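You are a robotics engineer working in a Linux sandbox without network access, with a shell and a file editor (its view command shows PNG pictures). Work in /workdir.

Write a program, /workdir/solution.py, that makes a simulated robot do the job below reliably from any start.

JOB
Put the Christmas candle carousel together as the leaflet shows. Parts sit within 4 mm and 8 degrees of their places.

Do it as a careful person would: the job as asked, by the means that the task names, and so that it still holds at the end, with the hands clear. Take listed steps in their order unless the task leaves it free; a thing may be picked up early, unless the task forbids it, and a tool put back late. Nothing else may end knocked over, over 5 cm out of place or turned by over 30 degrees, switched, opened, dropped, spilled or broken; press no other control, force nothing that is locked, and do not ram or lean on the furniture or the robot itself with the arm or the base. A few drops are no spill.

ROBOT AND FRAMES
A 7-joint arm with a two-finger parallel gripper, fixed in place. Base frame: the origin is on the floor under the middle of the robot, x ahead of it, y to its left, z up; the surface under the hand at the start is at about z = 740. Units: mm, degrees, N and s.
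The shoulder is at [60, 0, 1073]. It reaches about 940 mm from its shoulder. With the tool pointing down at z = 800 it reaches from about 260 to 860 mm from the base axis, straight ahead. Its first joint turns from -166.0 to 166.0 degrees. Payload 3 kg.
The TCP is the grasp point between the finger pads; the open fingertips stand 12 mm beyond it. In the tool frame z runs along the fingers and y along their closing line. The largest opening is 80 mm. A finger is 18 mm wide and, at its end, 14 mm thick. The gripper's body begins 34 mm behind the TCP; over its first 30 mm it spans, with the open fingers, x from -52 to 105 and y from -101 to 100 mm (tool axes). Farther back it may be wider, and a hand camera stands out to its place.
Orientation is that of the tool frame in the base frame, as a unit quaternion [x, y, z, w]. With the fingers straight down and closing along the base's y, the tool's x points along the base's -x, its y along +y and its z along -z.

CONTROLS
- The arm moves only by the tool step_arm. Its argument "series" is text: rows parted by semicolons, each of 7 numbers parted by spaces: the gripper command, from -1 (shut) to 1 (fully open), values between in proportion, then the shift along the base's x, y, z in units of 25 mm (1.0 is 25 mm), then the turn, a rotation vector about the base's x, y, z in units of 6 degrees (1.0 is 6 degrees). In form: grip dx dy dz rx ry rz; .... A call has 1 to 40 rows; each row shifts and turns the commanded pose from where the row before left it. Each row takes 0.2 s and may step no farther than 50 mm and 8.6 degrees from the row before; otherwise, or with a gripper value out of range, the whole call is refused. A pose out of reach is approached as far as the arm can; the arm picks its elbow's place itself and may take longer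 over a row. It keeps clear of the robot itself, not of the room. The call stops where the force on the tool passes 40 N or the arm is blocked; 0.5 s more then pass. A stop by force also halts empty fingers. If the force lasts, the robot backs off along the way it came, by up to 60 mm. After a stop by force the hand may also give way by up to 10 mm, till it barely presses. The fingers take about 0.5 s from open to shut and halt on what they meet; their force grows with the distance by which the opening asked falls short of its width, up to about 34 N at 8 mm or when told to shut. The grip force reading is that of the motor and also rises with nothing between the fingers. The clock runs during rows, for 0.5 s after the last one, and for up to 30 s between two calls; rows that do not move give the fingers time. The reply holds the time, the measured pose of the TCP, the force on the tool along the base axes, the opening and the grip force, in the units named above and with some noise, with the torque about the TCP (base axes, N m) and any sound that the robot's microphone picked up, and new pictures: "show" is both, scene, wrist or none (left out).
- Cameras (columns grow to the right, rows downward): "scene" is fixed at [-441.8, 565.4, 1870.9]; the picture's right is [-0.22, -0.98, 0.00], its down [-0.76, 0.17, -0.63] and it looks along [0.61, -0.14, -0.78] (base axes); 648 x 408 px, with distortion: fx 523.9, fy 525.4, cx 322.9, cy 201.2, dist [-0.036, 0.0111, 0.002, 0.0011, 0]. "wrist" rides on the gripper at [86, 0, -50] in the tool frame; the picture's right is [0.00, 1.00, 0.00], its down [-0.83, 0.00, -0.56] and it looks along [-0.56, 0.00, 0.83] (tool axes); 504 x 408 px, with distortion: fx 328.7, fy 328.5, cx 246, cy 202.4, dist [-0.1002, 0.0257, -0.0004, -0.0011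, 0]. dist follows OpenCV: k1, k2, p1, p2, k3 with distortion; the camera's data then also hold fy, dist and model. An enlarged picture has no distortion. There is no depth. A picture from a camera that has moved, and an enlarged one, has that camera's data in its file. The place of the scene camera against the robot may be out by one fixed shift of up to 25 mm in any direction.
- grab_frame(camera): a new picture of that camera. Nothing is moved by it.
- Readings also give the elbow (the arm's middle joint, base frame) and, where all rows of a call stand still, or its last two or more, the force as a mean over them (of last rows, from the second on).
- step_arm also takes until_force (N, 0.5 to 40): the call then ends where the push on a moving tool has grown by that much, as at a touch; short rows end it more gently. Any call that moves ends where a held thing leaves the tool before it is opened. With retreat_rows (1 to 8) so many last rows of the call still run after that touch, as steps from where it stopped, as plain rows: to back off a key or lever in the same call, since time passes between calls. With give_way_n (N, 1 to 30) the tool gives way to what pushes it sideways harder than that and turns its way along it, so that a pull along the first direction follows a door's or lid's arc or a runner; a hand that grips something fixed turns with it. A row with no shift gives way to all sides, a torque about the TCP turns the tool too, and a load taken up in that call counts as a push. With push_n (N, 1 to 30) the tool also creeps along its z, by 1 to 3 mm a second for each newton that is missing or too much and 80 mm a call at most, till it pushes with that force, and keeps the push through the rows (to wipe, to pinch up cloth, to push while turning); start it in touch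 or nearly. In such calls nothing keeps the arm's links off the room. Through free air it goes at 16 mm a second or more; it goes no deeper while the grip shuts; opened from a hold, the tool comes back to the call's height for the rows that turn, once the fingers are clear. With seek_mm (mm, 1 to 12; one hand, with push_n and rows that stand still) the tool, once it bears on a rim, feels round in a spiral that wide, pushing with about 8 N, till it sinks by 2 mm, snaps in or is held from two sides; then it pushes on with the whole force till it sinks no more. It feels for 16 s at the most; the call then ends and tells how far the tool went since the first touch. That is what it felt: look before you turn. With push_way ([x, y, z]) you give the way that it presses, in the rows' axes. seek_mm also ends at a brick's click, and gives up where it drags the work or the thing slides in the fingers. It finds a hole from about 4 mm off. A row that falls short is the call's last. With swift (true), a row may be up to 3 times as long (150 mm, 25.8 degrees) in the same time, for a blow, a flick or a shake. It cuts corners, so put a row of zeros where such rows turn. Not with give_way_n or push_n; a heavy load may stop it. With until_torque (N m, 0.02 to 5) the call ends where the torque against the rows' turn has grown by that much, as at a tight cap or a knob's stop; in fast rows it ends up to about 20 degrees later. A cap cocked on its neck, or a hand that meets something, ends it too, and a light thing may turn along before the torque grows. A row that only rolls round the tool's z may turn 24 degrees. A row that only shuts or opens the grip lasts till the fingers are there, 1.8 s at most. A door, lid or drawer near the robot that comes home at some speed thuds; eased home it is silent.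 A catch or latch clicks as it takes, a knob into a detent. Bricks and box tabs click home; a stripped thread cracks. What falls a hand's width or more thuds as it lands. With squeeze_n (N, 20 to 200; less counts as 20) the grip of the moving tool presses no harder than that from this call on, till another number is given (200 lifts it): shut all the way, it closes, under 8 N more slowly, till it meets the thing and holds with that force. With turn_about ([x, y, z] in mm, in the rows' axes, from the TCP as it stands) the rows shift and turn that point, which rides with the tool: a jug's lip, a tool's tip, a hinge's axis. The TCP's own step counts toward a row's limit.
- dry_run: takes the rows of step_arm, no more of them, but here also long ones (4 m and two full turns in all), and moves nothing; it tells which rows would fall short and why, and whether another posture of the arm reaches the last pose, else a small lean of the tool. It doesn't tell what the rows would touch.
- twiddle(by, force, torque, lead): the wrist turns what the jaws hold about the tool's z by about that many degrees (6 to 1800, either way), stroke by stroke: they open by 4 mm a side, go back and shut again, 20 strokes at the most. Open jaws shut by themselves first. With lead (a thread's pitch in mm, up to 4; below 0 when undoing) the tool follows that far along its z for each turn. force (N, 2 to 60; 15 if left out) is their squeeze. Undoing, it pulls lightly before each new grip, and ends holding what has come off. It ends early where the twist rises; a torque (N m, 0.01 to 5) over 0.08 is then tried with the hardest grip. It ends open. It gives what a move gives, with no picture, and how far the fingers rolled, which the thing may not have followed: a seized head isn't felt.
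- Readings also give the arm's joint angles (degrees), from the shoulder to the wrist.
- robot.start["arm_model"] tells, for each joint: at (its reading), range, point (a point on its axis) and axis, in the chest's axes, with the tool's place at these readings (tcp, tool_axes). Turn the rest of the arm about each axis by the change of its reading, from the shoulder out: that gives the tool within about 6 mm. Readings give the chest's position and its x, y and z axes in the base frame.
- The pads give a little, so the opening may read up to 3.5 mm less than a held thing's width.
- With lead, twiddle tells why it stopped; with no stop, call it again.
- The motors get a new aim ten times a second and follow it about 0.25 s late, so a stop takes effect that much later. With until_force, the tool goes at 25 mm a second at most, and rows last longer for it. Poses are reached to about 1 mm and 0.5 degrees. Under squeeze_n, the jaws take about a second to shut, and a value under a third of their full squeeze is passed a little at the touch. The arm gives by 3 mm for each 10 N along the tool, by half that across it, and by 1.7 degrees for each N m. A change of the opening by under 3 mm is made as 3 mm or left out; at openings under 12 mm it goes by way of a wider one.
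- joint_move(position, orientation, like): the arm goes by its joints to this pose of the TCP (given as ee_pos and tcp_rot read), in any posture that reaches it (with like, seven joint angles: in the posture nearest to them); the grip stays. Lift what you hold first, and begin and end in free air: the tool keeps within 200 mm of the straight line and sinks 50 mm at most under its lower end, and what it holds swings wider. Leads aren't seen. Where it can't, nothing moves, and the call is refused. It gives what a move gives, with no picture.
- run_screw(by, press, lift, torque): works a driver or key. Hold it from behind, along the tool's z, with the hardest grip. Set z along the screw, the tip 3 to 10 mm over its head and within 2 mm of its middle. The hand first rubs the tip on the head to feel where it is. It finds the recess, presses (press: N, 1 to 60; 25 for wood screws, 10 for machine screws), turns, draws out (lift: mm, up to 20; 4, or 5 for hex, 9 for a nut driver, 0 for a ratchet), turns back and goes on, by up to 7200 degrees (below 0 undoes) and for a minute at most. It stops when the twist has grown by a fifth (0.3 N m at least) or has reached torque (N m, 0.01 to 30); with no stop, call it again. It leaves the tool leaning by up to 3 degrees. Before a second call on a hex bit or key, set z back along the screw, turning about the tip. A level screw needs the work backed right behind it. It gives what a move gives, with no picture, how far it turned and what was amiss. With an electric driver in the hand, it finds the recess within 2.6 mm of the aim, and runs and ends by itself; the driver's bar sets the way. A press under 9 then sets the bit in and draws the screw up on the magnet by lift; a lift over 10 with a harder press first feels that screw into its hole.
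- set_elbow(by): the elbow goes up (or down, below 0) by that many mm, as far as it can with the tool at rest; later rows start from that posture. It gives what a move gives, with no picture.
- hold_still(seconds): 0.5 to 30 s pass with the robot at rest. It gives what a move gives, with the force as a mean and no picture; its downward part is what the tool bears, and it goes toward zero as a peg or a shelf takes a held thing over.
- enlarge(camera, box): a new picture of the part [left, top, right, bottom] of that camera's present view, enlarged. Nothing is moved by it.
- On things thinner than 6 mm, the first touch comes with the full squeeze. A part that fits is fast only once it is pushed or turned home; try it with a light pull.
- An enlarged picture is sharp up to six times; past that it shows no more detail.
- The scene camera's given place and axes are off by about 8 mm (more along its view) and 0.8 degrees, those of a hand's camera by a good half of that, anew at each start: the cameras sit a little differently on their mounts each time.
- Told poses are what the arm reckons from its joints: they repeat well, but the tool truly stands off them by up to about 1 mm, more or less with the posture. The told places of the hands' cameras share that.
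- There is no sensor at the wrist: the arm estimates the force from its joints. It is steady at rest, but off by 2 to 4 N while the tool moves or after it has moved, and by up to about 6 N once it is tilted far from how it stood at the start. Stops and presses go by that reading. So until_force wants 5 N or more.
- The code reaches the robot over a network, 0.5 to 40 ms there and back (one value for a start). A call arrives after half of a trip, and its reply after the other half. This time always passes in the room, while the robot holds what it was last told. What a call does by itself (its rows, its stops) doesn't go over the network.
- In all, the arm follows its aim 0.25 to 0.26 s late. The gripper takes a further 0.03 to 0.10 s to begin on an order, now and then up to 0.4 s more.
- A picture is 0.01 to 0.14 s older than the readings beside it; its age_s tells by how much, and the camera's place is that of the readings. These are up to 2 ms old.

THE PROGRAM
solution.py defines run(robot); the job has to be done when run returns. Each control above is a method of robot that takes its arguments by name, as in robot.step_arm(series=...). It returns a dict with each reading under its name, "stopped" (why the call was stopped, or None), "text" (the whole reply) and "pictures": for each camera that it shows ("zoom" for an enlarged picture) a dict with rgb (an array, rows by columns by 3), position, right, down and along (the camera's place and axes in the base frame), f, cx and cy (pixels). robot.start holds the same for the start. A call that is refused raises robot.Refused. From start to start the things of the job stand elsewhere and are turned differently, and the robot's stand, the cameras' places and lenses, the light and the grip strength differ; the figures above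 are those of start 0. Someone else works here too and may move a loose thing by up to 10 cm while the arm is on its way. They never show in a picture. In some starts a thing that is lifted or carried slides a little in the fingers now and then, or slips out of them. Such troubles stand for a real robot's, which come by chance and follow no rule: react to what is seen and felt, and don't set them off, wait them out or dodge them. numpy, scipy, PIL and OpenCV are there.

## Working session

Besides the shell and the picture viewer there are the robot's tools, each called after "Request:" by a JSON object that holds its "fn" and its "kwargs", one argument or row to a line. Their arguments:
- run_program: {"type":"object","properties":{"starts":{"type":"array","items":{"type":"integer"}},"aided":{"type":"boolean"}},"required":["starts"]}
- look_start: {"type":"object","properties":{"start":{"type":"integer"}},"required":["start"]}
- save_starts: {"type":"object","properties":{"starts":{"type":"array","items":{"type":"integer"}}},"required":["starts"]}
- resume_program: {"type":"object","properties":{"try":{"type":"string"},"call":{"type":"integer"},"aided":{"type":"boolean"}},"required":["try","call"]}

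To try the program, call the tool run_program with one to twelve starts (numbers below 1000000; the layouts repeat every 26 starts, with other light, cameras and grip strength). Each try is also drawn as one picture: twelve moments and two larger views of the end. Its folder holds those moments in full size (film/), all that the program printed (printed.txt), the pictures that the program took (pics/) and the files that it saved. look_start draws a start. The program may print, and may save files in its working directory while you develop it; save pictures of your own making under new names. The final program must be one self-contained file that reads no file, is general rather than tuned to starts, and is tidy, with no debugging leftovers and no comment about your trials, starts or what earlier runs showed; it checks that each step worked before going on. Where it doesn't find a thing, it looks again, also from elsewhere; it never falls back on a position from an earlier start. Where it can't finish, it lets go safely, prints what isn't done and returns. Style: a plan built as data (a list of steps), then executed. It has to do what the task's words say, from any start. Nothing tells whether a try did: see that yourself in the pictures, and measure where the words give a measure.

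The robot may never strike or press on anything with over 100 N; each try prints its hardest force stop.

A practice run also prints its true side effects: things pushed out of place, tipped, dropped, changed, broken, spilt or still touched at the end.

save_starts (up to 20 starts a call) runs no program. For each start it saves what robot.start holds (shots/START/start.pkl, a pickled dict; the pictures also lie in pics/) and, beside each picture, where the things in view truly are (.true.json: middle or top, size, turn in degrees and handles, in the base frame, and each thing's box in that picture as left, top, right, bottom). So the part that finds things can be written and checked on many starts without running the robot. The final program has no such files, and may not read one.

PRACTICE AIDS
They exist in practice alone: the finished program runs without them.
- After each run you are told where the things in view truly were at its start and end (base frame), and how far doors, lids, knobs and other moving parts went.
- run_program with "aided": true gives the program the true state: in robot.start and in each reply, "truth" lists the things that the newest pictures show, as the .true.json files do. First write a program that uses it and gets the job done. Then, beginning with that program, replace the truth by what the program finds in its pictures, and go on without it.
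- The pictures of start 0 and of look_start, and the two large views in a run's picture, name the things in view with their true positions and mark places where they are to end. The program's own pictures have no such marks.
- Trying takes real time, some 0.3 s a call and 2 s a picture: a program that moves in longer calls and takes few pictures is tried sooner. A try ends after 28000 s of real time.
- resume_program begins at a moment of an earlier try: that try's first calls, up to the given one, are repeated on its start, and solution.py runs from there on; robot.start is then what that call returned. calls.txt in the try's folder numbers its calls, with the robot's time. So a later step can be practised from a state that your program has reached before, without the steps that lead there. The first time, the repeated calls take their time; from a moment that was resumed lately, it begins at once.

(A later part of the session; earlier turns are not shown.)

```bash
cd /workdir/dev; cat p2_see.py p3_arm.py
```

```text
# ---------------------------------------------------------------- pictures

def sample(image, pixels):
    return cv2.remap(image, np.float32(pixels), None, cv2.INTER_LINEAR, borderMode=cv2.BORDER_CONSTANT)


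def grow(mask, by):
    return cv2.dilate(mask, cv2.getStructuringElement(cv2.MORPH_ELLIPSE, (2 * by + 1,) * 2))


def shrink(mask, by):
    return 1 - grow(1 - mask, by)


def table_tint(views):
    """The table's hue and brightness: the coolest of the colours that fill much of the pictures."""
    hues = np.vstack([view.hues()[::6, ::6].reshape(-1, 3) for view in views])
    hues = hues[(hues[:, 1] < .13) & (hues[:, 2] > 3.6)]
    tint = np.median(hues[hues[:, 0] < np.percentile(hues[:, 0], 15)], 0)
    for _ in range(3):
        tint = np.median(hues[np.abs(hues - tint)[:, :2].max(1) < .07], 0)
    return tint


class View:
    """A picture without distortion, with the pose of its camera; `near` holds the fingers and their load."""

    def __init__(self, picture, tool, opening):
        axes = Rotation.from_matrix(np.c_[picture['right'], picture['down'], picture['along']]).as_matrix()
        self.pose, self.tool = frame(picture['position'], axes), tool
        self.near = [(FINGER, tool @ turn(Z, side) @ shift(y=opening / 2)) for side in (0, 180)]
        self.focal, self.centre = picture['f'], np.array([picture['cx'], picture['cy']])
        lens = np.array([[self.focal, 0, picture['cx']], [0, self.focal, picture['cy']], [0, 0, 1]])
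        true_lens = lens.copy()
        true_lens[1, 1] = picture.get('fy', self.focal)
        self.rgb = cv2.undistort(np.ascontiguousarray(picture['rgb']), true_lens,
                                 np.asarray(picture.get('dist', np.zeros(5)), float), None, lens)
        self.size = self.rgb.shape[:2]
        self.soft = cv2.GaussianBlur(20 * np.sqrt(self.rgb + np.float32(8)), (0, 0), .9)
        across, down = (cv2.Sobel(self.soft, -1, *way, scale=.125) for way in ((1, 0), (0, 1)))
        grain = np.dstack([(across ** 2 - down ** 2).sum(2), 2 * (across * down).sum(2)])
        self.grain = cv2.GaussianBlur(grain / ((across ** 2 + down ** 2).sum(2, keepdims=True) + 25), (0, 0), 1.2)
        self.colours, self.clear, self.over_table = {}, None, None

    def hues(self):
        """Red and blue against green, and the brightness, all as logarithms."""
        red, green, blue = cv2.split(np.log(cv2.GaussianBlur(np.float32(self.rgb), (0, 0), .8) + 6))
        return np.dstack([red - green, blue - green, green])

    def sort_colours(self, tint):
        red, blue, light = cv2.split(self.hues() - np.float32(tint))
        wood = (red > .13) & (red < .85) & (blue < -.12)
        self.colours = {'table': (np.abs(red) < .1) & (np.abs(blue) < .1),
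                        'green': (red < -.08) & (blue < -.15),
                        'red': (red > .8) | (red > .45) & (blue > -.12),
                        'pale': wood & (red - light / 4 < .7),
                        'dark': wood & (red - light / 4 > .55),
                        'grey': (red > .1) & (red < .45) & (blue > -.13),
                        'brown': (red > .45) & (red < .8),
                        'warm': red > .25}
        self.clear = grow(sum(self.mask(*body) for body in self.near), 5) == 0

    @property
    def eye(self):
        return self.pose[:3, 3]

    def pixels(self, points):
        """Projects points that are given in the camera's frame."""
        return points[..., :2] / np.maximum(points[..., 2:], 1) * self.focal + self.centre

    def project(self, points):
        return self.pixels(apply(inverse(self.pose), points))

    def ground(self):
        """Where the ray of each pixel meets the level of the table."""
        pixels = np.dstack(np.meshgrid(*map(np.arange, self.size[::-1])))
        rays = np.dstack([(pixels - self.centre) / self.focal, np.ones(self.size)]) @ self.pose[:3, :3].T
        return (self.eye + rays * (TABLE - self.eye[2]) / np.minimum(rays[..., 2:], -1e-3))[..., :2]

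    def holds(self, pixels, margin=3):
        return ((pixels > margin) & (pixels < np.array(self.size[::-1]) - 1 - margin)).all(-1)

    def mask(self, shape, pose):
        return shape.paint(self.size, lambda points: self.project(apply(pose, points)))

    def outline(self, shape, pose, cover):
        """Points and directions, in the shape's frame, of its edges that nothing covers."""
        eye = apply(inverse(pose), self.eye)
        points, runs = shape.contour(eye, 3 * np.linalg.norm(eye - shape.middle) / self.focal)
        seen = self.holds(self.project(apply(pose, points)))
        points, runs = points[seen], runs[seen]
        seen = ~shape.hides(points, eye)
        for other, where in [*cover, *self.near]:
            seen &= ~other.hides(apply(inverse(where) @ pose, points), apply(inverse(where), self.eye))
        return points[seen], runs[seen]

    def edges_near(self, pixels, normals, reach):
        """Offsets along the normals to the likeliest edges, and the strengths of those."""
        steps = np.arange(-reach - 1.5, reach + 1.6, .5)
        line = pixels[:, None] + steps[:, None] * normals[:, None]
        aside = normals[:, None, ::-1] * (-1.5, 1.5)
        profile = sum(cv2.remap(self.soft, np.float32(line + k * aside), None, cv2.INTER_CUBIC,
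                                borderMode=cv2.BORDER_REPLICATE) for k in (-1, 0, 1)) / 3
        slope = np.linalg.norm(profile[:, 2:] - profile[:, :-2], axis=2)
        before, here, after, steps = slope[:, :-2], slope[:, 1:-1], slope[:, 2:], steps[2:-2]
        merit = ((here >= before) & (here > after)) * here / (here + 2 * reach + 4) * np.exp(-(steps / reach) ** 2)
        best = np.arange(len(pixels)), merit.argmax(1)
        bend = np.minimum(before[best] - 2 * here[best] + after[best], -1e-6)
        found = merit[best] > 0
        return found * (steps[best[1]] + .25 * (before[best] - after[best]) / bend), found * here[best]


Fit = namedtuple('Fit', 'pose support count mount moved')


def normals_of(view, placed, points, runs):
    pixels = view.pixels(apply(placed, points))
    return pixels, unit(view.pixels(apply(placed, points + .1 * runs)) - pixels)[:, ::-1] * (-1, 1)


def glance(shape, pose, views):
    """A quick measure of how well the pictures' grain follows the shape's edges."""
    marks = [np.zeros(10)]
    for view in views:
        placed = inverse(view.pose) @ pose
        eye = inverse(placed)[:3, 3]
        pixels, normals = normals_of(view, placed, *shape.contour(eye, 3 * np.linalg.norm(eye) / view.focal))
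        seen = view.holds(pixels)
        if seen.any():
            (a, b), (x, y) = sample(view.grain, pixels[None, seen])[0].T, normals[seen].T
            marks.append(a * (x * x - y * y) + b * 2 * x * y)
    return np.concatenate(marks).mean()


def refine(shape, pose, views, spread, cover=(), pivot=None, start=None, reaches=(6, 4, 3, 2)):
    """Fits a shape's edges to pictures.

    `spread` is how far the pose may be off along and about the axes of `pivot`; six further numbers
    tell the same of the camera on its mount. `support` is the share of the edges that were found.
    """
    pivot = shift(*apply(pose, shape.middle)) if pivot is None else pivot
    spread = np.r_[spread, np.zeros(12 - len(spread))]
    free, rest = np.flatnonzero(spread), inverse(pivot) @ pose
    moved = np.zeros(12) if start is None else start.copy()
    for reach in reaches:
        rows, offsets, weights = [np.zeros((0, len(free)))], [[]], [[]]
        for view in views:
            def placed(x):
                return inverse(view.pose @ twist(x[6:])) @ pivot @ twist(x[:6]) @ rest
            points, runs = view.outline(shape, view.pose @ placed(moved), cover)
            if len(points):
                pixels, normals = normals_of(view, placed(moved), points, runs)
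                offset, strength = view.edges_near(pixels, normals, reach)
                rows.append(np.transpose([
                    ((view.pixels(apply(placed(moved + .01 * np.eye(12)[i]), points)) - pixels) * normals).sum(1) / .01
                    for i in free]))
                offsets.append(offset)
                weights.append(strength ** 2 / (strength ** 2 + 16))
        rows, offsets, weights = np.vstack(rows), np.concatenate(offsets), np.concatenate(weights)
        step = np.zeros(len(free))
        for scale in (reach, reach / 2, reach / 3, reach / 3):
            trust = weights / (1 + ((offsets - rows @ step) / scale) ** 2) ** 2 / scale ** 2 / 3
            step = np.linalg.solve(rows.T * trust @ rows + np.diag(spread[free] ** -2.),
                                   rows.T * trust @ offsets - moved[free] / spread[free] ** 2)
        moved[free] += step
    support = (weights * np.exp(-(offsets - rows @ step) ** 2 / 1.5)).sum() / (len(weights) + 2)
    return Fit(pivot @ twist(moved[:6]) @ rest, support, len(weights), twist(moved[6:]), moved)


# ---------------------------------------------------------------- the arm

DOWN = frame(axes=np.diag([-1., 1., -1.]))


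def between(start, end, step):
    """Postures from one to another, with no joint turning by more than the step."""
    return np.linspace(start, end, int(np.abs(end - start).max() / step) + 2)


class Arm:
    """Kinematics and moves; `aim` is the pose that the tool was last told to take."""

    def __init__(self, robot):
        self.robot, self.now = robot, robot.start
        model = robot.start['arm_model']
        chest = frame(robot.start['chest position'], np.transpose(robot.start['chest axes']))
        self.zero, self.limits = np.array(model['at']), np.array(model['range']).T
        self.points, self.axes = apply(chest, model['point']), unit(model['axis'] @ chest[:3, :3].T)
        self.home = chest @ frame(model['tcp'], Rotation.from_matrix(np.transpose(model['tool_axes'])).as_matrix())
        self.shoulder = self.points[0]
        self.aim, self.jaws = self.pose, self.opening

    @property
    def pose(self):
        return frame(self.now['ee_pos'], Rotation.from_quat(self.now['tcp_rot']).as_matrix())

    @property
    def opening(self):
        return self.now['opening']

    @property
    def joints(self):
        return np.array(self.now['joint angles'], float)

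    def forward(self, joints):
        """Tool poses, and the points and axes of the joints, for rows of joint angles."""
        link = np.tile(EYE, (len(joints), 1, 1))
        points, axes = np.zeros((2, len(joints), 7, 3))
        for j, (point, axis) in enumerate(zip(self.points, self.axes)):
            points[:, j], axes[:, j] = link[:, :3, :3] @ point + link[:, :3, 3], link[:, :3, :3] @ axis
            step = np.tile(EYE, (len(joints), 1, 1))
            step[:, :3, :3] = Rotation.from_rotvec(
                np.outer(joints[:, j] - self.zero[j], axis), degrees=True).as_matrix()
            step[:, :3, 3] = point - step[:, :3, :3] @ point
            link = link @ step
        return link @ self.home, points, axes

    def solve(self, poses, seed=None, margin=8.):
        """Elbow-up joint angles for the poses, and whether each pose is reached within the joints' limits."""
        poses = np.array(poses)
        low, high = self.limits + [[margin], [-margin]]
        joints = np.tile([0., 20, 0, 115, 0, 45, 0], (len(poses), 1))
        joints[:, 0] = bearing((poses[:, :3, 3] - 200 * poses[:, :3, 2] - self.shoulder).T)
        roll = joints[:, 0] - bearing(np.cross(poses[:, :3, 1], Z).T)
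        joints[:, 6] = (roll - (low[6] + high[6]) / 2 + 180) % 360 + (low[6] + high[6]) / 2 - 180
        if seed is not None:
            joints[:] = seed
        for _ in range(40):
            tool, points, axes = self.forward(joints)
            turned = Rotation.from_matrix(poses[:, :3, :3] @ tool[:, :3, :3].transpose(0, 2, 1)).as_rotvec()
            error = np.c_[poses[:, :3, 3] - tool[:, :3, 3], 200 * turned]
            reached = np.abs(error).max(1) < .3
            if reached.all():
                break
            slopes = np.concatenate([np.cross(axes, tool[:, None, :3, 3] - points), 200 * axes], 2)
            slopes[:, 2] = 0
            step = np.degrees(np.linalg.solve(slopes @ slopes.transpose(0, 2, 1) + 100 * np.eye(7),
                                              slopes @ error[..., None])[..., 0])
            joints = np.clip(joints + step / np.maximum(1, np.abs(step).max(1, keepdims=True) / 20), low, high)
        return joints, reached

    def strain(self, joints):
        """How near the joints are to their limits and to a stretched wrist."""
        room = np.minimum(joints - self.limits[0], self.limits[1] - joints)
        return ((np.maximum(0, 1 - room / 30) ** 2).sum(1) * 4 + np.maximum(0, 1 - joints[:, 5] / 15)
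                + np.abs(joints[:, 4]) / 120 + np.abs(joints[:, 6]) / 300)

    def balls(self, joints):
        """Centres and radii of balls that enclose the wrist and the forearm."""
        _, points, axes = self.forward(joints)
        elbow, wrist, flange = points[:, 3], points[:, 5], points[:, 6]
        centres = [wrist, wrist + 75 * axes[:, 5], wrist - 75 * axes[:, 5], flange - 107 * axes[:, 6],
                   (2 * wrist + elbow) / 3, elbow]
        return np.stack(centres, 1), np.array([62, 60, 60, 75, 95, 110])

    def send(self, rows, **options):
        grip = np.clip(self.jaws / 40 - 1, -1, 1)
        for first in range(0, len(rows), 40):
            series = '; '.join(' '.join(f'{value:.4f}' for value in (grip, *row)) for row in rows[first:first + 40])
            self.now = self.robot.step_arm(series=series, **options)
            if self.now['stopped']:
                return False
        return True

    def line(self, pose, speed=150., **options):
        """Goes straight to the pose; tells whether it got there without a stop."""
        way, turned = pose[:3, 3] - self.aim[:3, 3], rotation_between(self.aim, pose)
        count = int(max(np.linalg.norm(way) / (.2 * speed), np.linalg.norm(turned) / 7)) + 1
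        free = self.send([np.r_[way / 25, turned / 6] / count] * count, **options)
        if free:
            self.aim = pose
        else:
            gone = unit(way) * ((self.pose[:3, 3] - self.aim[:3, 3]) @ unit(way))
            self.aim = shift(*gone) @ self.aim
        if distance(self.aim, self.pose) > 4 or angle_between(self.aim, self.pose) > 2:
            self.aim, free = self.pose, False
        return free

    def swing(self, joints):
        """Goes to a posture by the joints, or in short straight lines where that is refused."""
        poses = self.forward(between(self.joints, joints, 6))[0]
        try:
            self.now = self.robot.joint_move(
                position=poses[-1, :3, 3].tolist(), like=joints.tolist(),
                orientation=Rotation.from_matrix(poses[-1, :3, :3]).as_quat().tolist())
        except self.robot.Refused:
            return all(self.line(pose) for pose in poses[1:])
        arrived = not self.now['stopped'] and distance(poses[-1], self.pose) < 4
        self.aim = poses[-1] if arrived else self.pose
        return arrived

    def seek(self):
        """Feels round for a hole while pressing lightly down, and sinks into it."""
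        self.send([np.zeros(6)] * 3, push_n=8, seek_mm=3, push_way=[0, 0, -1])
        self.aim = self.pose

    def grip(self, opening, **options):
        self.jaws = opening
        self.send([np.zeros(6)], **options)

    def wait(self, seconds):
        self.now = self.robot.hold_still(seconds=seconds)

    def picture(self):
        self.wait(.5)
        return self.robot.grab_frame(camera='wrist')['pictures']['wrist']
```

```bash
cd /workdir/dev; cat p4_world.py
```

```text
# ---------------------------------------------------------------- what is on the table

def resting(shape, pose):
    """The pose, lowered until the shape touches the level z = 0."""
    return shift(z=-apply(pose, shape.corners)[:, 2].min()) @ pose


def toppled(shape, *angles):
    return [resting(shape, turn(Y, angle)) for angle in angles]


def lying_vane(roll):
    """A vane rolled about its blade, with both its ends on the ground."""
    poses = [resting(VANE, turn(Y, pitch) @ turn(X, roll)) for pitch in np.arange(-15, 25, .2)]
    return min(poses, key=lambda pose: apply(pose, VANE.middle)[2])


RACK_TOP = 22.
BLADE_FLAT = shift(z=1.2) @ turn(X, -BLADE_PITCH) @ shift(z=-10)
TURNED_OVER = shift(z=10) @ turn(X, 180) @ shift(z=-10)

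# `fold` is the number of like positions in a full turn; `rests` are the poses in which a thing is laid out,
# `falls` those in which it may also come to lie, and `steady` is a lean from which it still tips back upright.
Kind = namedtuple('Kind', 'name shape colour count fold rests falls steady', defaults=([EYE], [], 0))
ROUND = 24
KINDS = {kind.name: kind for kind in (
    Kind('base', BASE, 'dark', 1, 2),
    Kind('leaflet', LEAFLET, 'grey', 1, 1),
    Kind('vane rack', VANE_RACK, 'pale', 1, 2),
    Kind('post rack', POST_RACK, 'pale', 1, 2),
    Kind('bridge', BRIDGE, 'dark', 1, 2, falls=[resting(BRIDGE, turn(X, 90))], steady=55),
    Kind('turntable', TURNTABLE, 'pale', 1, 3, falls=toppled(TURNTABLE, 108.4), steady=45),
    Kind('hub', HUB, 'red', 1, 6, falls=toppled(HUB, 90, 134), steady=50),
    Kind('candle', CANDLE, 'red', 2, ROUND, falls=toppled(CANDLE, 90)),
    Kind('post', POST, 'pale', 2, ROUND, falls=toppled(POST, 91.2)),
    Kind('tree', TREE, 'green', 2, ROUND, falls=toppled(TREE, 98.4)),
    Kind('snowman', SNOWMAN, 'grey', 1, ROUND, falls=toppled(SNOWMAN, 95.7)),
    Kind('vane', VANE, 'pale', 6, 1,
         rests=[*map(lying_vane, (-90, -80, -40, 90, 152)), BLADE_FLAT, shift(z=RACK_TOP) @ BLADE_FLAT]))}


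def around(radius, height, *angles):
    return [turn(Z, angle) @ shift(radius, 0, height) for angle in angles]


# The steps of the leaflet. `seats` are in the holder's frame. A part goes in by `depth`; it is let go `short` of
# that and drops home.
Step = namedtuple('Step', 'part holder seats depth short', defaults=(.5,))
PLAN = [
    Step('turntable', 'base', [shift(z=24)], 33),
    Step('snowman', 'turntable', around(34, 8, 300), 10),
    Step('tree', 'turntable', around(34, 8, 60, 180), 10),
    Step('candle', 'base', around(78, 23.5, 90, 270), 15),
    Step('post', 'base', around(74, 21, 0, 180), 15),
    Step('bridge', 'base', [shift(z=110.5)], 60),
    Step('hub', 'base', [shift(z=144.8)], 27),
    Step('vane', 'hub', around(21.3, 17.8, *range(0, 360, 60)), 14, 8)]
DROOP = turn(Y, 2.6)

# Where parts may stand in their racks.
PERCHES = {
    'candle': ('post rack', [shift(55 * k - 82.5, 0, 6) for k in range(4)]),
    'post': ('post rack', [shift(55 * k - 82.5, 0, 18.5) for k in range(4)]),
    'vane': ('vane rack', [shift(52 * k - 130, 0, RACK_TOP) @ turn(Z, side) @ turn(Y, 3)
                           for k in range(6) for side in (90, -90)])}

ROTORS = (TURNTABLE, HUB)
# How far the things that take other parts may shift and turn between two looks.
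PLAY = {BASE: [3, 3, 0, 0, 0, 1], TURNTABLE: [1.5, 1.5, 0, .4, .4, 3], HUB: [1.5, 1.5, 0, 1, 1, 3]}
CELL, SPAN = 4., 1200.
GRID = np.dstack(np.meshgrid(*[np.arange(-SPAN, SPAN, CELL)] * 2))


def spins(kind):
    return [turn(Z, angle) for angle in np.arange(0, 360, 360 / kind.fold)]


def like(kind, pose, other):
    """Of the poses that look the same as this one, the nearest to the other."""
    return min((pose @ spin for spin in spins(kind)), key=lambda pose: angle_between(pose, other))


def at_level(points, z):
    return np.concatenate([points, np.full(points.shape[:-1] + (1,), z)], -1)


class Thing:
    """A thing and its pose; in the hand or once fitted, it follows its holder."""

    def __init__(self, kind, pose):
        self.kind, self.shape, self.holder, self.local = kind, kind.shape, None, squared(pose)

    @property
    def pose(self):
        return self.local if self.holder is None else self.holder.pose @ self.local

    @pose.setter
    def pose(self, pose):
        self.local = squared(pose if self.holder is None else inverse(self.holder.pose) @ pose)

    @property
    def middle(self):
        return apply(self.pose, self.shape.middle)

    @property
    def cloud(self):
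        return apply(self.pose, self.shape.cloud)

    def attach(self, holder):
        pose, self.holder = self.pose, holder
        self.pose = pose


class World:
    """The things that the wrist camera has found."""

    def __init__(self):
        self.things, self.mistakes = [], []
        self.mount, self.tint, self.top = EYE, None, None

    def all(self, name):
        return [thing for thing in self.things if thing.kind.name == name]

    def loose(self, name):
        return [thing for thing in self.all(name) if thing.holder is None]

    def seats(self, step):
        """The poses of a step's seats that are still empty."""
        taken = [thing.pose for thing in self.all(step.part) if isinstance(thing.holder, Thing)]
        return [holder.pose @ seat for holder in self.all(step.holder) for seat in step.seats
                if all(distance(holder.pose @ seat, other) > 12 for other in taken)]

    def standing(self, *leave):
        return [thing for thing in self.things if thing not in leave and not isinstance(thing.holder, Arm)]

    def cover(self, *leave):
        return [(thing.shape, thing.pose) for thing in self.standing(*leave)]

    def family(self, holder):
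        """A thing and all that has been fitted to it."""
        return [holder] + [part for thing in self.things if thing.holder is holder for part in self.family(thing)]

    def rigid(self, holder):
        """A thing and the fitted parts that cannot turn against it."""
        return [holder] + [part for part in self.things if part.holder is holder and part.shape not in ROTORS]

    def whole(self, holder):
        """One shape for a thing and those parts."""
        parts = self.rigid(holder)
        return holder.shape if len(parts) == 1 else Shape(*(
            Solid(solid.rings, inverse(holder.pose) @ part.pose @ solid.pose)
            for part in parts for solid in part.shape.solids))

    def take_in(self, view):
        view.sort_colours(self.tint)
        if self.top is not None:
            view.over_table = sample(self.top, (view.ground() + SPAN) / CELL) > 0
        return view

    def map_table(self, views):
        self.tint, self.top = table_tint(views), None
        table = sum(sample(np.float32(self.take_in(view).colours['table'] & view.clear),
                           view.project(at_level(GRID, TABLE))) * (view.pose[2, 2] < -.7) for view in views)
        table = cv2.morphologyEx(np.uint8(table > .5), cv2.MORPH_OPEN, np.ones((7, 7)))
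        outlines = cv2.findContours(table, cv2.RETR_EXTERNAL, cv2.CHAIN_APPROX_SIMPLE)[0]
        self.top = cv2.fillConvexPoly(np.zeros_like(table), cv2.convexHull(max(outlines, key=cv2.contourArea)), 1)
        for view in views:
            self.take_in(view)

    def evidence(self, kind, view, *leave):
        """Per pixel: 1 for the kind's colour where no known thing explains it, -1 for bare table."""
        alike, other = np.zeros((2, *view.size), np.uint8)
        own = view.colours[kind.colour]
        for thing in self.standing(*leave):
            mask = view.mask(thing.shape, thing.pose)
            if thing.kind.colour == kind.colour or thing.shape is LEAFLET and kind.colour != 'green':
                alike |= mask
            elif thing.shape is BASE:
                own = own & ~(view.colours['brown'] & (grow(mask, 2) > 0))
                alike |= view.mask(FITTINGS, thing.pose) * (kind.colour == 'pale')
            other |= mask
        alike = grow(alike, 2)
        marks = np.where(own, 1., -.3 * (other == 0)) * (alike == 0) * view.over_table
        return np.float32(np.where(view.colours['table'], -1, marks) * view.clear)

    def strays(self, view):
        """Places round the hand where a picture shows something that no known thing explains."""
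        def margin(point):
            return int(5 * view.focal / max(np.linalg.norm(point - view.eye, axis=-1).min(), 50)) + 1

        ground, thick = view.ground(), margin(view.eye * (1, 1, 0) + TABLE * Z)
        odd = (view.colours['warm'] | view.colours['green']) & (shrink(np.uint8(view.clear), thick) > 0)
        odd &= sample(shrink(self.top, 6), (ground + SPAN) / CELL) > 0
        odd &= np.linalg.norm(ground - view.tool[:2, 3], axis=2) < 200
        for thing in self.standing():
            odd &= grow(view.mask(thing.shape, thing.pose), margin(thing.cloud)) == 0
        pixels = cv2.connectedComponentsWithStats(shrink(np.uint8(odd), (thick + 1) // 2))[3][1:].astype(int)
        return ground[pixels[:, 1], pixels[:, 0]]

    @staticmethod
    def seeing(views, point, most=4):
        """The views that have the point nearest to their middles."""
        away = [np.linalg.norm(view.project(point) - view.centre) for view in views]
        return [views[i] for i in np.argsort(away) if views[i].holds(views[i].project(point), 12)
                and views[i].clear[tuple(np.int32(views[i].project(point)[::-1]))]][:most]

    @staticmethod
    def spots(kind, marks):
        """Places on the table where the kind's colour gathers, the strongest first."""
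        level = at_level(GRID, TABLE + min(kind.shape.middle[2], 20))
        seen = sum(sample(np.dstack([np.maximum(mark, 0), np.float32(view.clear)]), view.project(level))
                   for view, mark in marks.items())
        blur = min(kind.shape.size / 6, 40) / CELL
        heap = cv2.GaussianBlur(seen[..., 0] / np.maximum(seen[..., 1], 1), (0, 0), blur)
        peaks = (heap == grow(heap, int(2 * blur) + 2)) & (heap > .06)
        return GRID[peaks][np.argsort(-heap[peaks])][:kind.count + 6]

    @staticmethod
    def guesses(kind, rests, spot, marks):
        """Resting poses near a spot whose silhouettes best cover the kind's colour."""
        shape = kind.shape
        step = max(1.5, shape.size / 70)
        half, slack = int(.75 * shape.size / step) + 4, int((.3 * shape.size + 10) / step)
        offsets = np.arange(-half - slack, half + slack + 1) * step
        found = []
        for rest in rests:
            middle = apply(rest, shape.middle)
            level = TABLE + min(middle[2], 20)
            plane = at_level(np.dstack(np.meshgrid(offsets, offsets)) + spot, level)
            flat = {view: sample(np.dstack([mark, np.maximum(mark, 0)]), view.project(plane))
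                    for view, mark in marks.items()}
            fold = 1 if lean(rest) > 1 else 360 if shape in (BASE, *ROTORS) or kind.fold == ROUND else kind.fold
            for yaw in np.arange(0, 360 / fold, 5 + 5 * (shape.size < 150)):
                pose = on_table(*spot, yaw) @ shift(*-middle[:2]) @ rest
                score, area = 0, 0
                for view in marks:
                    def cast(points):
                        rays = apply(pose, points) - view.eye
                        return (view.eye[:2] + rays[:, :2] * (level - view.eye[2]) / np.minimum(rays[:, 2:], -1)
                                - spot) / step + half
                    mask = shape.paint((2 * half + 1,) * 2, cast)
                    pattern = np.float32(np.dstack([mask, -1. * (grow(mask, 4) - mask)]))
                    score = score + cv2.matchTemplate(flat[view], pattern, cv2.TM_CCORR)
                    area += int(mask.sum())
                _, best, _, cell = cv2.minMaxLoc(score)
                found.append((best / (area + 1), id(rest), shift(*(np.array(cell) - slack) * step) @ pose))
        found.sort(key=lambda guess: -guess[0])
        kept = []
        for score, rest, pose in found:
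            if score > max(.05, .5 * found[0][0]) and all(
                    rest != other or angle_between(pose, seen) > 30 for other, seen in kept):
                kept.append((rest, pose))
        return [pose for _, pose in kept[:8]]

    def settle(self, kind, pose, views, *leave, spin=False):
        """Fits a resting thing; `spin` first tries all turns of a round body about its own axis."""
        cover = self.cover(*leave)
        spread = [5, 5, *[.4 * (kind.shape is VANE)] * 3, 0 if kind.fold == ROUND and lean(pose) < 20 else 6]
        fit = refine(kind.shape, pose, views, spread, cover, reaches=(8, 5, 3, 2))
        if spin and kind.shape in (BASE, *ROTORS):
            poses = [fit.pose @ turn(Z, angle) for angle in np.arange(0, 360 / kind.fold, 2)]
            pose = max(poses, key=lambda pose: glance(kind.shape, pose, views))
            fit = refine(kind.shape, pose, views, spread, cover, reaches=(4, 3, 2))
        return fit

    def gap(self, shape, pose):
        """The distance from a shape in this pose to the nearest known thing."""
        points = np.vstack([np.zeros(3)] + [thing.cloud for thing in self.standing()])
        return cKDTree(points).query(apply(pose, shape.cloud))[0].min()

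    def possible(self, shape, pose):
        """Whether a shape in this pose stays out of the table and the known things, and has something to rest on."""
        points = apply(pose, shape.cloud)
        sunk = points[None, points[:, 2] < TABLE - 3, :2]
        if sunk.size and sample(cv2.erode(self.top, np.ones((7, 7))), (sunk + SPAN) / CELL).any():
            return False
        if any(other.encloses(apply(inverse(where), points), 2).mean() > .2 for other, where in self.cover()):
            return False
        return points[:, 2].min() < TABLE + 12 or self.gap(shape, pose) < 6

    def loosen(self, kind, fit, views):
        """Fits a part in all its freedoms, since it may lie or lean on something; keeps its fit if that will do."""
        shape, middle, best = kind.shape, shift(*apply(fit.pose, kind.shape.middle)), fit
        if fit.support > .7 or len(views) < 2 or shape is not VANE and self.gap(shape, fit.pose) > 25:
            return fit
        sight = unit(sum(unit(view.eye - middle[:3, 3]) for view in views))
        tilts = [EYE] + [turn(unit(fit.pose[:3, i] * (1, 1, 0)), angle) for i in (0, 1) for angle in (-15, 15)
                         if abs(fit.pose[2, i]) < .7]
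        if shape is VANE:
            tilts += [turn(unit(np.cross(Z, fit.pose[:3, 0])), angle) for angle in (-15, 15) if lean(fit.pose) > 45]
        for height, tilt in product((0, 10, 20, 32), tilts):
            pose = shift(*sight * height / sight[2]) @ middle @ tilt @ inverse(middle) @ fit.pose
            other = refine(shape, pose, views, [5, 5, 5, 10, 10, 10], self.cover(), reaches=(8, 5, 3, 3, 2))
            if (other.support > max(best.support, fit.support + .06) and other.count > .6 * fit.count
                    and self.possible(shape, other.pose) and (shape is VANE or self.gap(shape, other.pose) < 6)):
                best = other
        return best

    def likelier_twin(self, fit, views):
        """A vane looks much the same when it is turned over about its blade; only its tenon tells the two apart."""
        twin = refine(VANE, fit.pose @ TURNED_OVER, views, [1, 1, 1, 1, 1, 1], self.cover(), reaches=(3, 2))
        return twin if twin.support > fit.support and self.possible(VANE, twin.pose) else fit

    @staticmethod
    def fill(shape, pose, marks):
        """How well the silhouette agrees with the colours, from -1 to 1."""
        total, area = 0, 1
        for view, mark in marks.items():
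            mask = view.mask(shape, pose)
            total += (mark * mask).sum() - (np.maximum(mark, 0) * (grow(mask, 5) - grow(mask, 1))).sum()
            area += np.where(mark == 0, .25, 1)[(mask > 0) & view.clear & view.over_table].sum()
        return total / area

    def candidates(self, kind, rests, marks):
        """Poses in which a thing of this kind may lie on the table."""
        poses = []
        for spot in self.spots(kind, marks):
            near = self.seeing(list(marks), np.r_[spot, TABLE + 10], 3)
            poses += self.guesses(kind, rests, spot, {view: marks[view] for view in near}) if near else []
        return poses

    def merit(self, kind, fit, marks, perched):
        """Edges and colours both count, but before a holder of its own colour a part shows only its edges."""
        fill, merit = self.fill(kind.shape, fit.pose, marks), 0
        if fill > .1 and fit.support > (.38 if len(marks) > 1 else .5):
            merit = (fit.support + fill / 2 + .1 * perched) * (perched or self.possible(kind.shape, fit.pose))
        elif perched and fill > -.1 and kind.colour in ('pale', 'dark'):
            others = [thing for thing in self.things if thing.kind.name in PERCHES]
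            merit = (fit.support + .17) * all(distance(fit.pose, thing.pose) > 16 for thing in others)
        wrong = sum(other is kind and distance(fit.pose, pose) < 5 and lean(inverse(pose) @ fit.pose) < 15
                    for other, pose in self.mistakes)
        return merit - .08 * min(wrong, 3)

    def find(self, kind, views, fallen=False):
        """Adds the things of this kind that are not known yet, as far as the pictures show them."""
        if len(self.all(kind.name)) >= kind.count:
            return
        marks = {view: self.evidence(kind, view) for view in views}
        rack, perches = PERCHES.get(kind.name, (None, ()))
        perches = [thing.pose @ perch for thing in self.all(rack) for perch in perches]
        perches += [seat for step in PLAN if step.part == kind.name for seat in self.seats(step)]
        poses = self.candidates(kind, kind.rests + kind.falls * fallen, marks)
        if fallen:
            poses += self.candidates(kind, [shift(z=20) @ rest for rest in kind.rests + kind.falls], marks)
        poses = [(pose, True) for pose in perches] + [(pose, False) for pose in poses if self.possible(kind.shape, pose)]
        fits = []
        for pose, perched in poses:
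            near = self.seeing(views, apply(pose, kind.shape.middle * (1, .2, .2)))
            if near and self.fill(kind.shape, pose, {view: marks[view] for view in near}) > -.15:
                fits.append((self.settle(kind, pose, near, spin=True), near, perched))
        while fits and len(self.all(kind.name)) < kind.count:
            seen = [{view: marks[view] for view in near} for _, near, _ in fits]
            if fallen or kind.shape is VANE:
                ranks = np.argsort([-fit.support - self.fill(kind.shape, fit.pose, shown) / 2
                                    for (fit, _, _), shown in zip(fits, seen)])
                for i in ranks[:4 if fallen and fits[ranks[0]][0].support < .7 else 1]:
                    fits[i] = (self.loosen(kind, *fits[i][:2]), *fits[i][1:])
            merits = [self.merit(kind, fit, shown, perched) for (fit, _, perched), shown in zip(fits, seen)]
            fit, near, _ = fits.pop(int(np.argmax(merits)))
            if kind.shape is VANE:
                fit = self.likelier_twin(fit, near)
            note('find', kind.name, fit.pose, fit.support, max(merits), len(near))
            if max(merits) < .62:
                break
            self.things.append(Thing(kind, fit.pose))
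            marks = {view: self.evidence(kind, view) for view in views}

    def spin(self, rotor, views, far=False):
        """Finds how the turntable or the hub is turned; with `far` it may have gone beyond its next like position."""
        shape, parts = self.whole(rotor), self.rigid(rotor)
        telling = shape if rotor.shape is HUB else Shape(*shape.solids[1:])
        half = 180 if far and parts[1:] else 180 / rotor.kind.fold - 5 * bool(parts[1:])
        poses = [rotor.pose @ turn(Z, angle) for angle in np.arange(-half, half, 2)]
        marks = np.array([glance(telling, pose, views) for pose in poses])
        peaks = [poses[i] for i in np.argsort(-marks) if marks[i] >= np.roll(marks, 3 - i)[:7].max()]
        fits = [refine(shape, pose, views, PLAY[rotor.shape], self.cover(*parts), pose)
                for pose in [rotor.pose] + peaks[:3]]
        fit = max(fits, key=lambda fit: fit.support + (.02 + .08 * bool(parts[1:])) * (fit is fits[0]))
        if fit.support > .45 and fit.count > max(100, .7 * fits[0].count):
            if angle_between(fit.pose, rotor.pose) > 4: note('spin', rotor.kind.name, rotor.pose, fit.pose, np.array([f.support * 100 for f in fits]))
            rotor.pose = fit.pose

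    def follow(self, views):
        """Finds the base anew, with all that stands on it."""
        base, = self.all('base')
        shape, parts, before, fits = self.whole(base), self.rigid(base), base.pose, []
        marks = {view: self.evidence(base.kind, view, *self.family(base)) for view in views}
        for base.pose in [before] + self.candidates(base.kind, [turn(Z, bearing(before[:3, 0]))], marks):
            fits.append(refine(shape, base.pose, views, [5, 5, 0, 0, 0, 4], self.cover(*parts), reaches=(8, 5, 3, 2)))
        fit = max(fits, key=lambda fit: fit.support * (fit.count > 200) + .05 * (fit is fits[0]))
        note('follow', fit.pose, fit.support, fit.count)
        base.pose = fit.pose if fit.support > .5 and fit.count > 200 else before
        for rotor in self.family(base):
            if rotor.shape in ROTORS:
                self.spin(rotor, views, far=True)

    def touch_up(self, view):
        """Takes small errors out of the places of the loose things that a picture shows."""
        for thing in [thing for thing in self.things if thing.holder is None and thing.shape is not BASE]:
            fit = refine(thing.shape, thing.pose, [view], [3, 3, 0, 0, 0, 3], self.cover(thing), reaches=(12, 8, 5, 3))
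            if fit.support > .55 and fit.count > 80:
                thing.pose = fit.pose

    def find_all(self, views, fallen=True):
        """Looks for all that is missing; tells whether everything is known then."""
        for kind in KINDS.values():
            self.find(kind, views, fallen and any(step.part == kind.name for step in PLAN))
        return len(self.things) == sum(kind.count for kind in KINDS.values())

    def update(self, views):
        """Fits the loose things anew, or forgets them where the table is bare, and looks for what is missing."""
        self.follow(views)
        for thing in [thing for thing in self.things if thing.holder is None and thing.shape is not BASE]:
            near = self.seeing(views, thing.middle)
            fit = self.settle(thing.kind, thing.pose, near, thing)
            bare = [view.colours['table'][(view.mask(thing.shape, thing.pose) > 0) & view.clear] for view in near]
            if fit.support > .55 and len(near) > 1:
                thing.pose = fit.pose
            elif any(pixels.size > 50 and pixels.mean() > .4 for pixels in bare):
                note('forget', thing.kind.name, thing.pose)
                self.things.remove(thing)
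        return self.find_all(views)

    def calibrate(self, views):
        """Finds how the camera sits on its mount from pictures of the base, taken from several sides."""
        base, = self.all('base')
        spread = [10, 10, .5, 0, 0, 4, 6, 6, 12, .6, .6, .6]
        fits = [refine(BASE, base.pose, views, spread, start=depth * np.eye(12)[8], reaches=(16, 10, 6, 4))
                for depth in (-24, -12, 0, 12, 24)]
        fit = max(fits, key=lambda fit: fit.support)
        for view in views:
            view.pose = view.pose @ fit.mount
        pose = self.settle(base.kind, fit.pose, views, base, spin=True).pose
        for view in views:
            view.pose = view.pose @ inverse(fit.mount)
        fit = refine(BASE, on_table(*pose[:2, 3], bearing(pose[:3, 0])), views, spread,
                     start=np.r_[np.zeros(6), fit.moved[6:]], reaches=(6, 4, 3, 3, 2, 2))
        note('calibrate', fit.moved[6:], fit.support)
        if fit.support > .55:
            base.pose, self.mount = fit.pose, fit.mount
        return fit.support > .55
```

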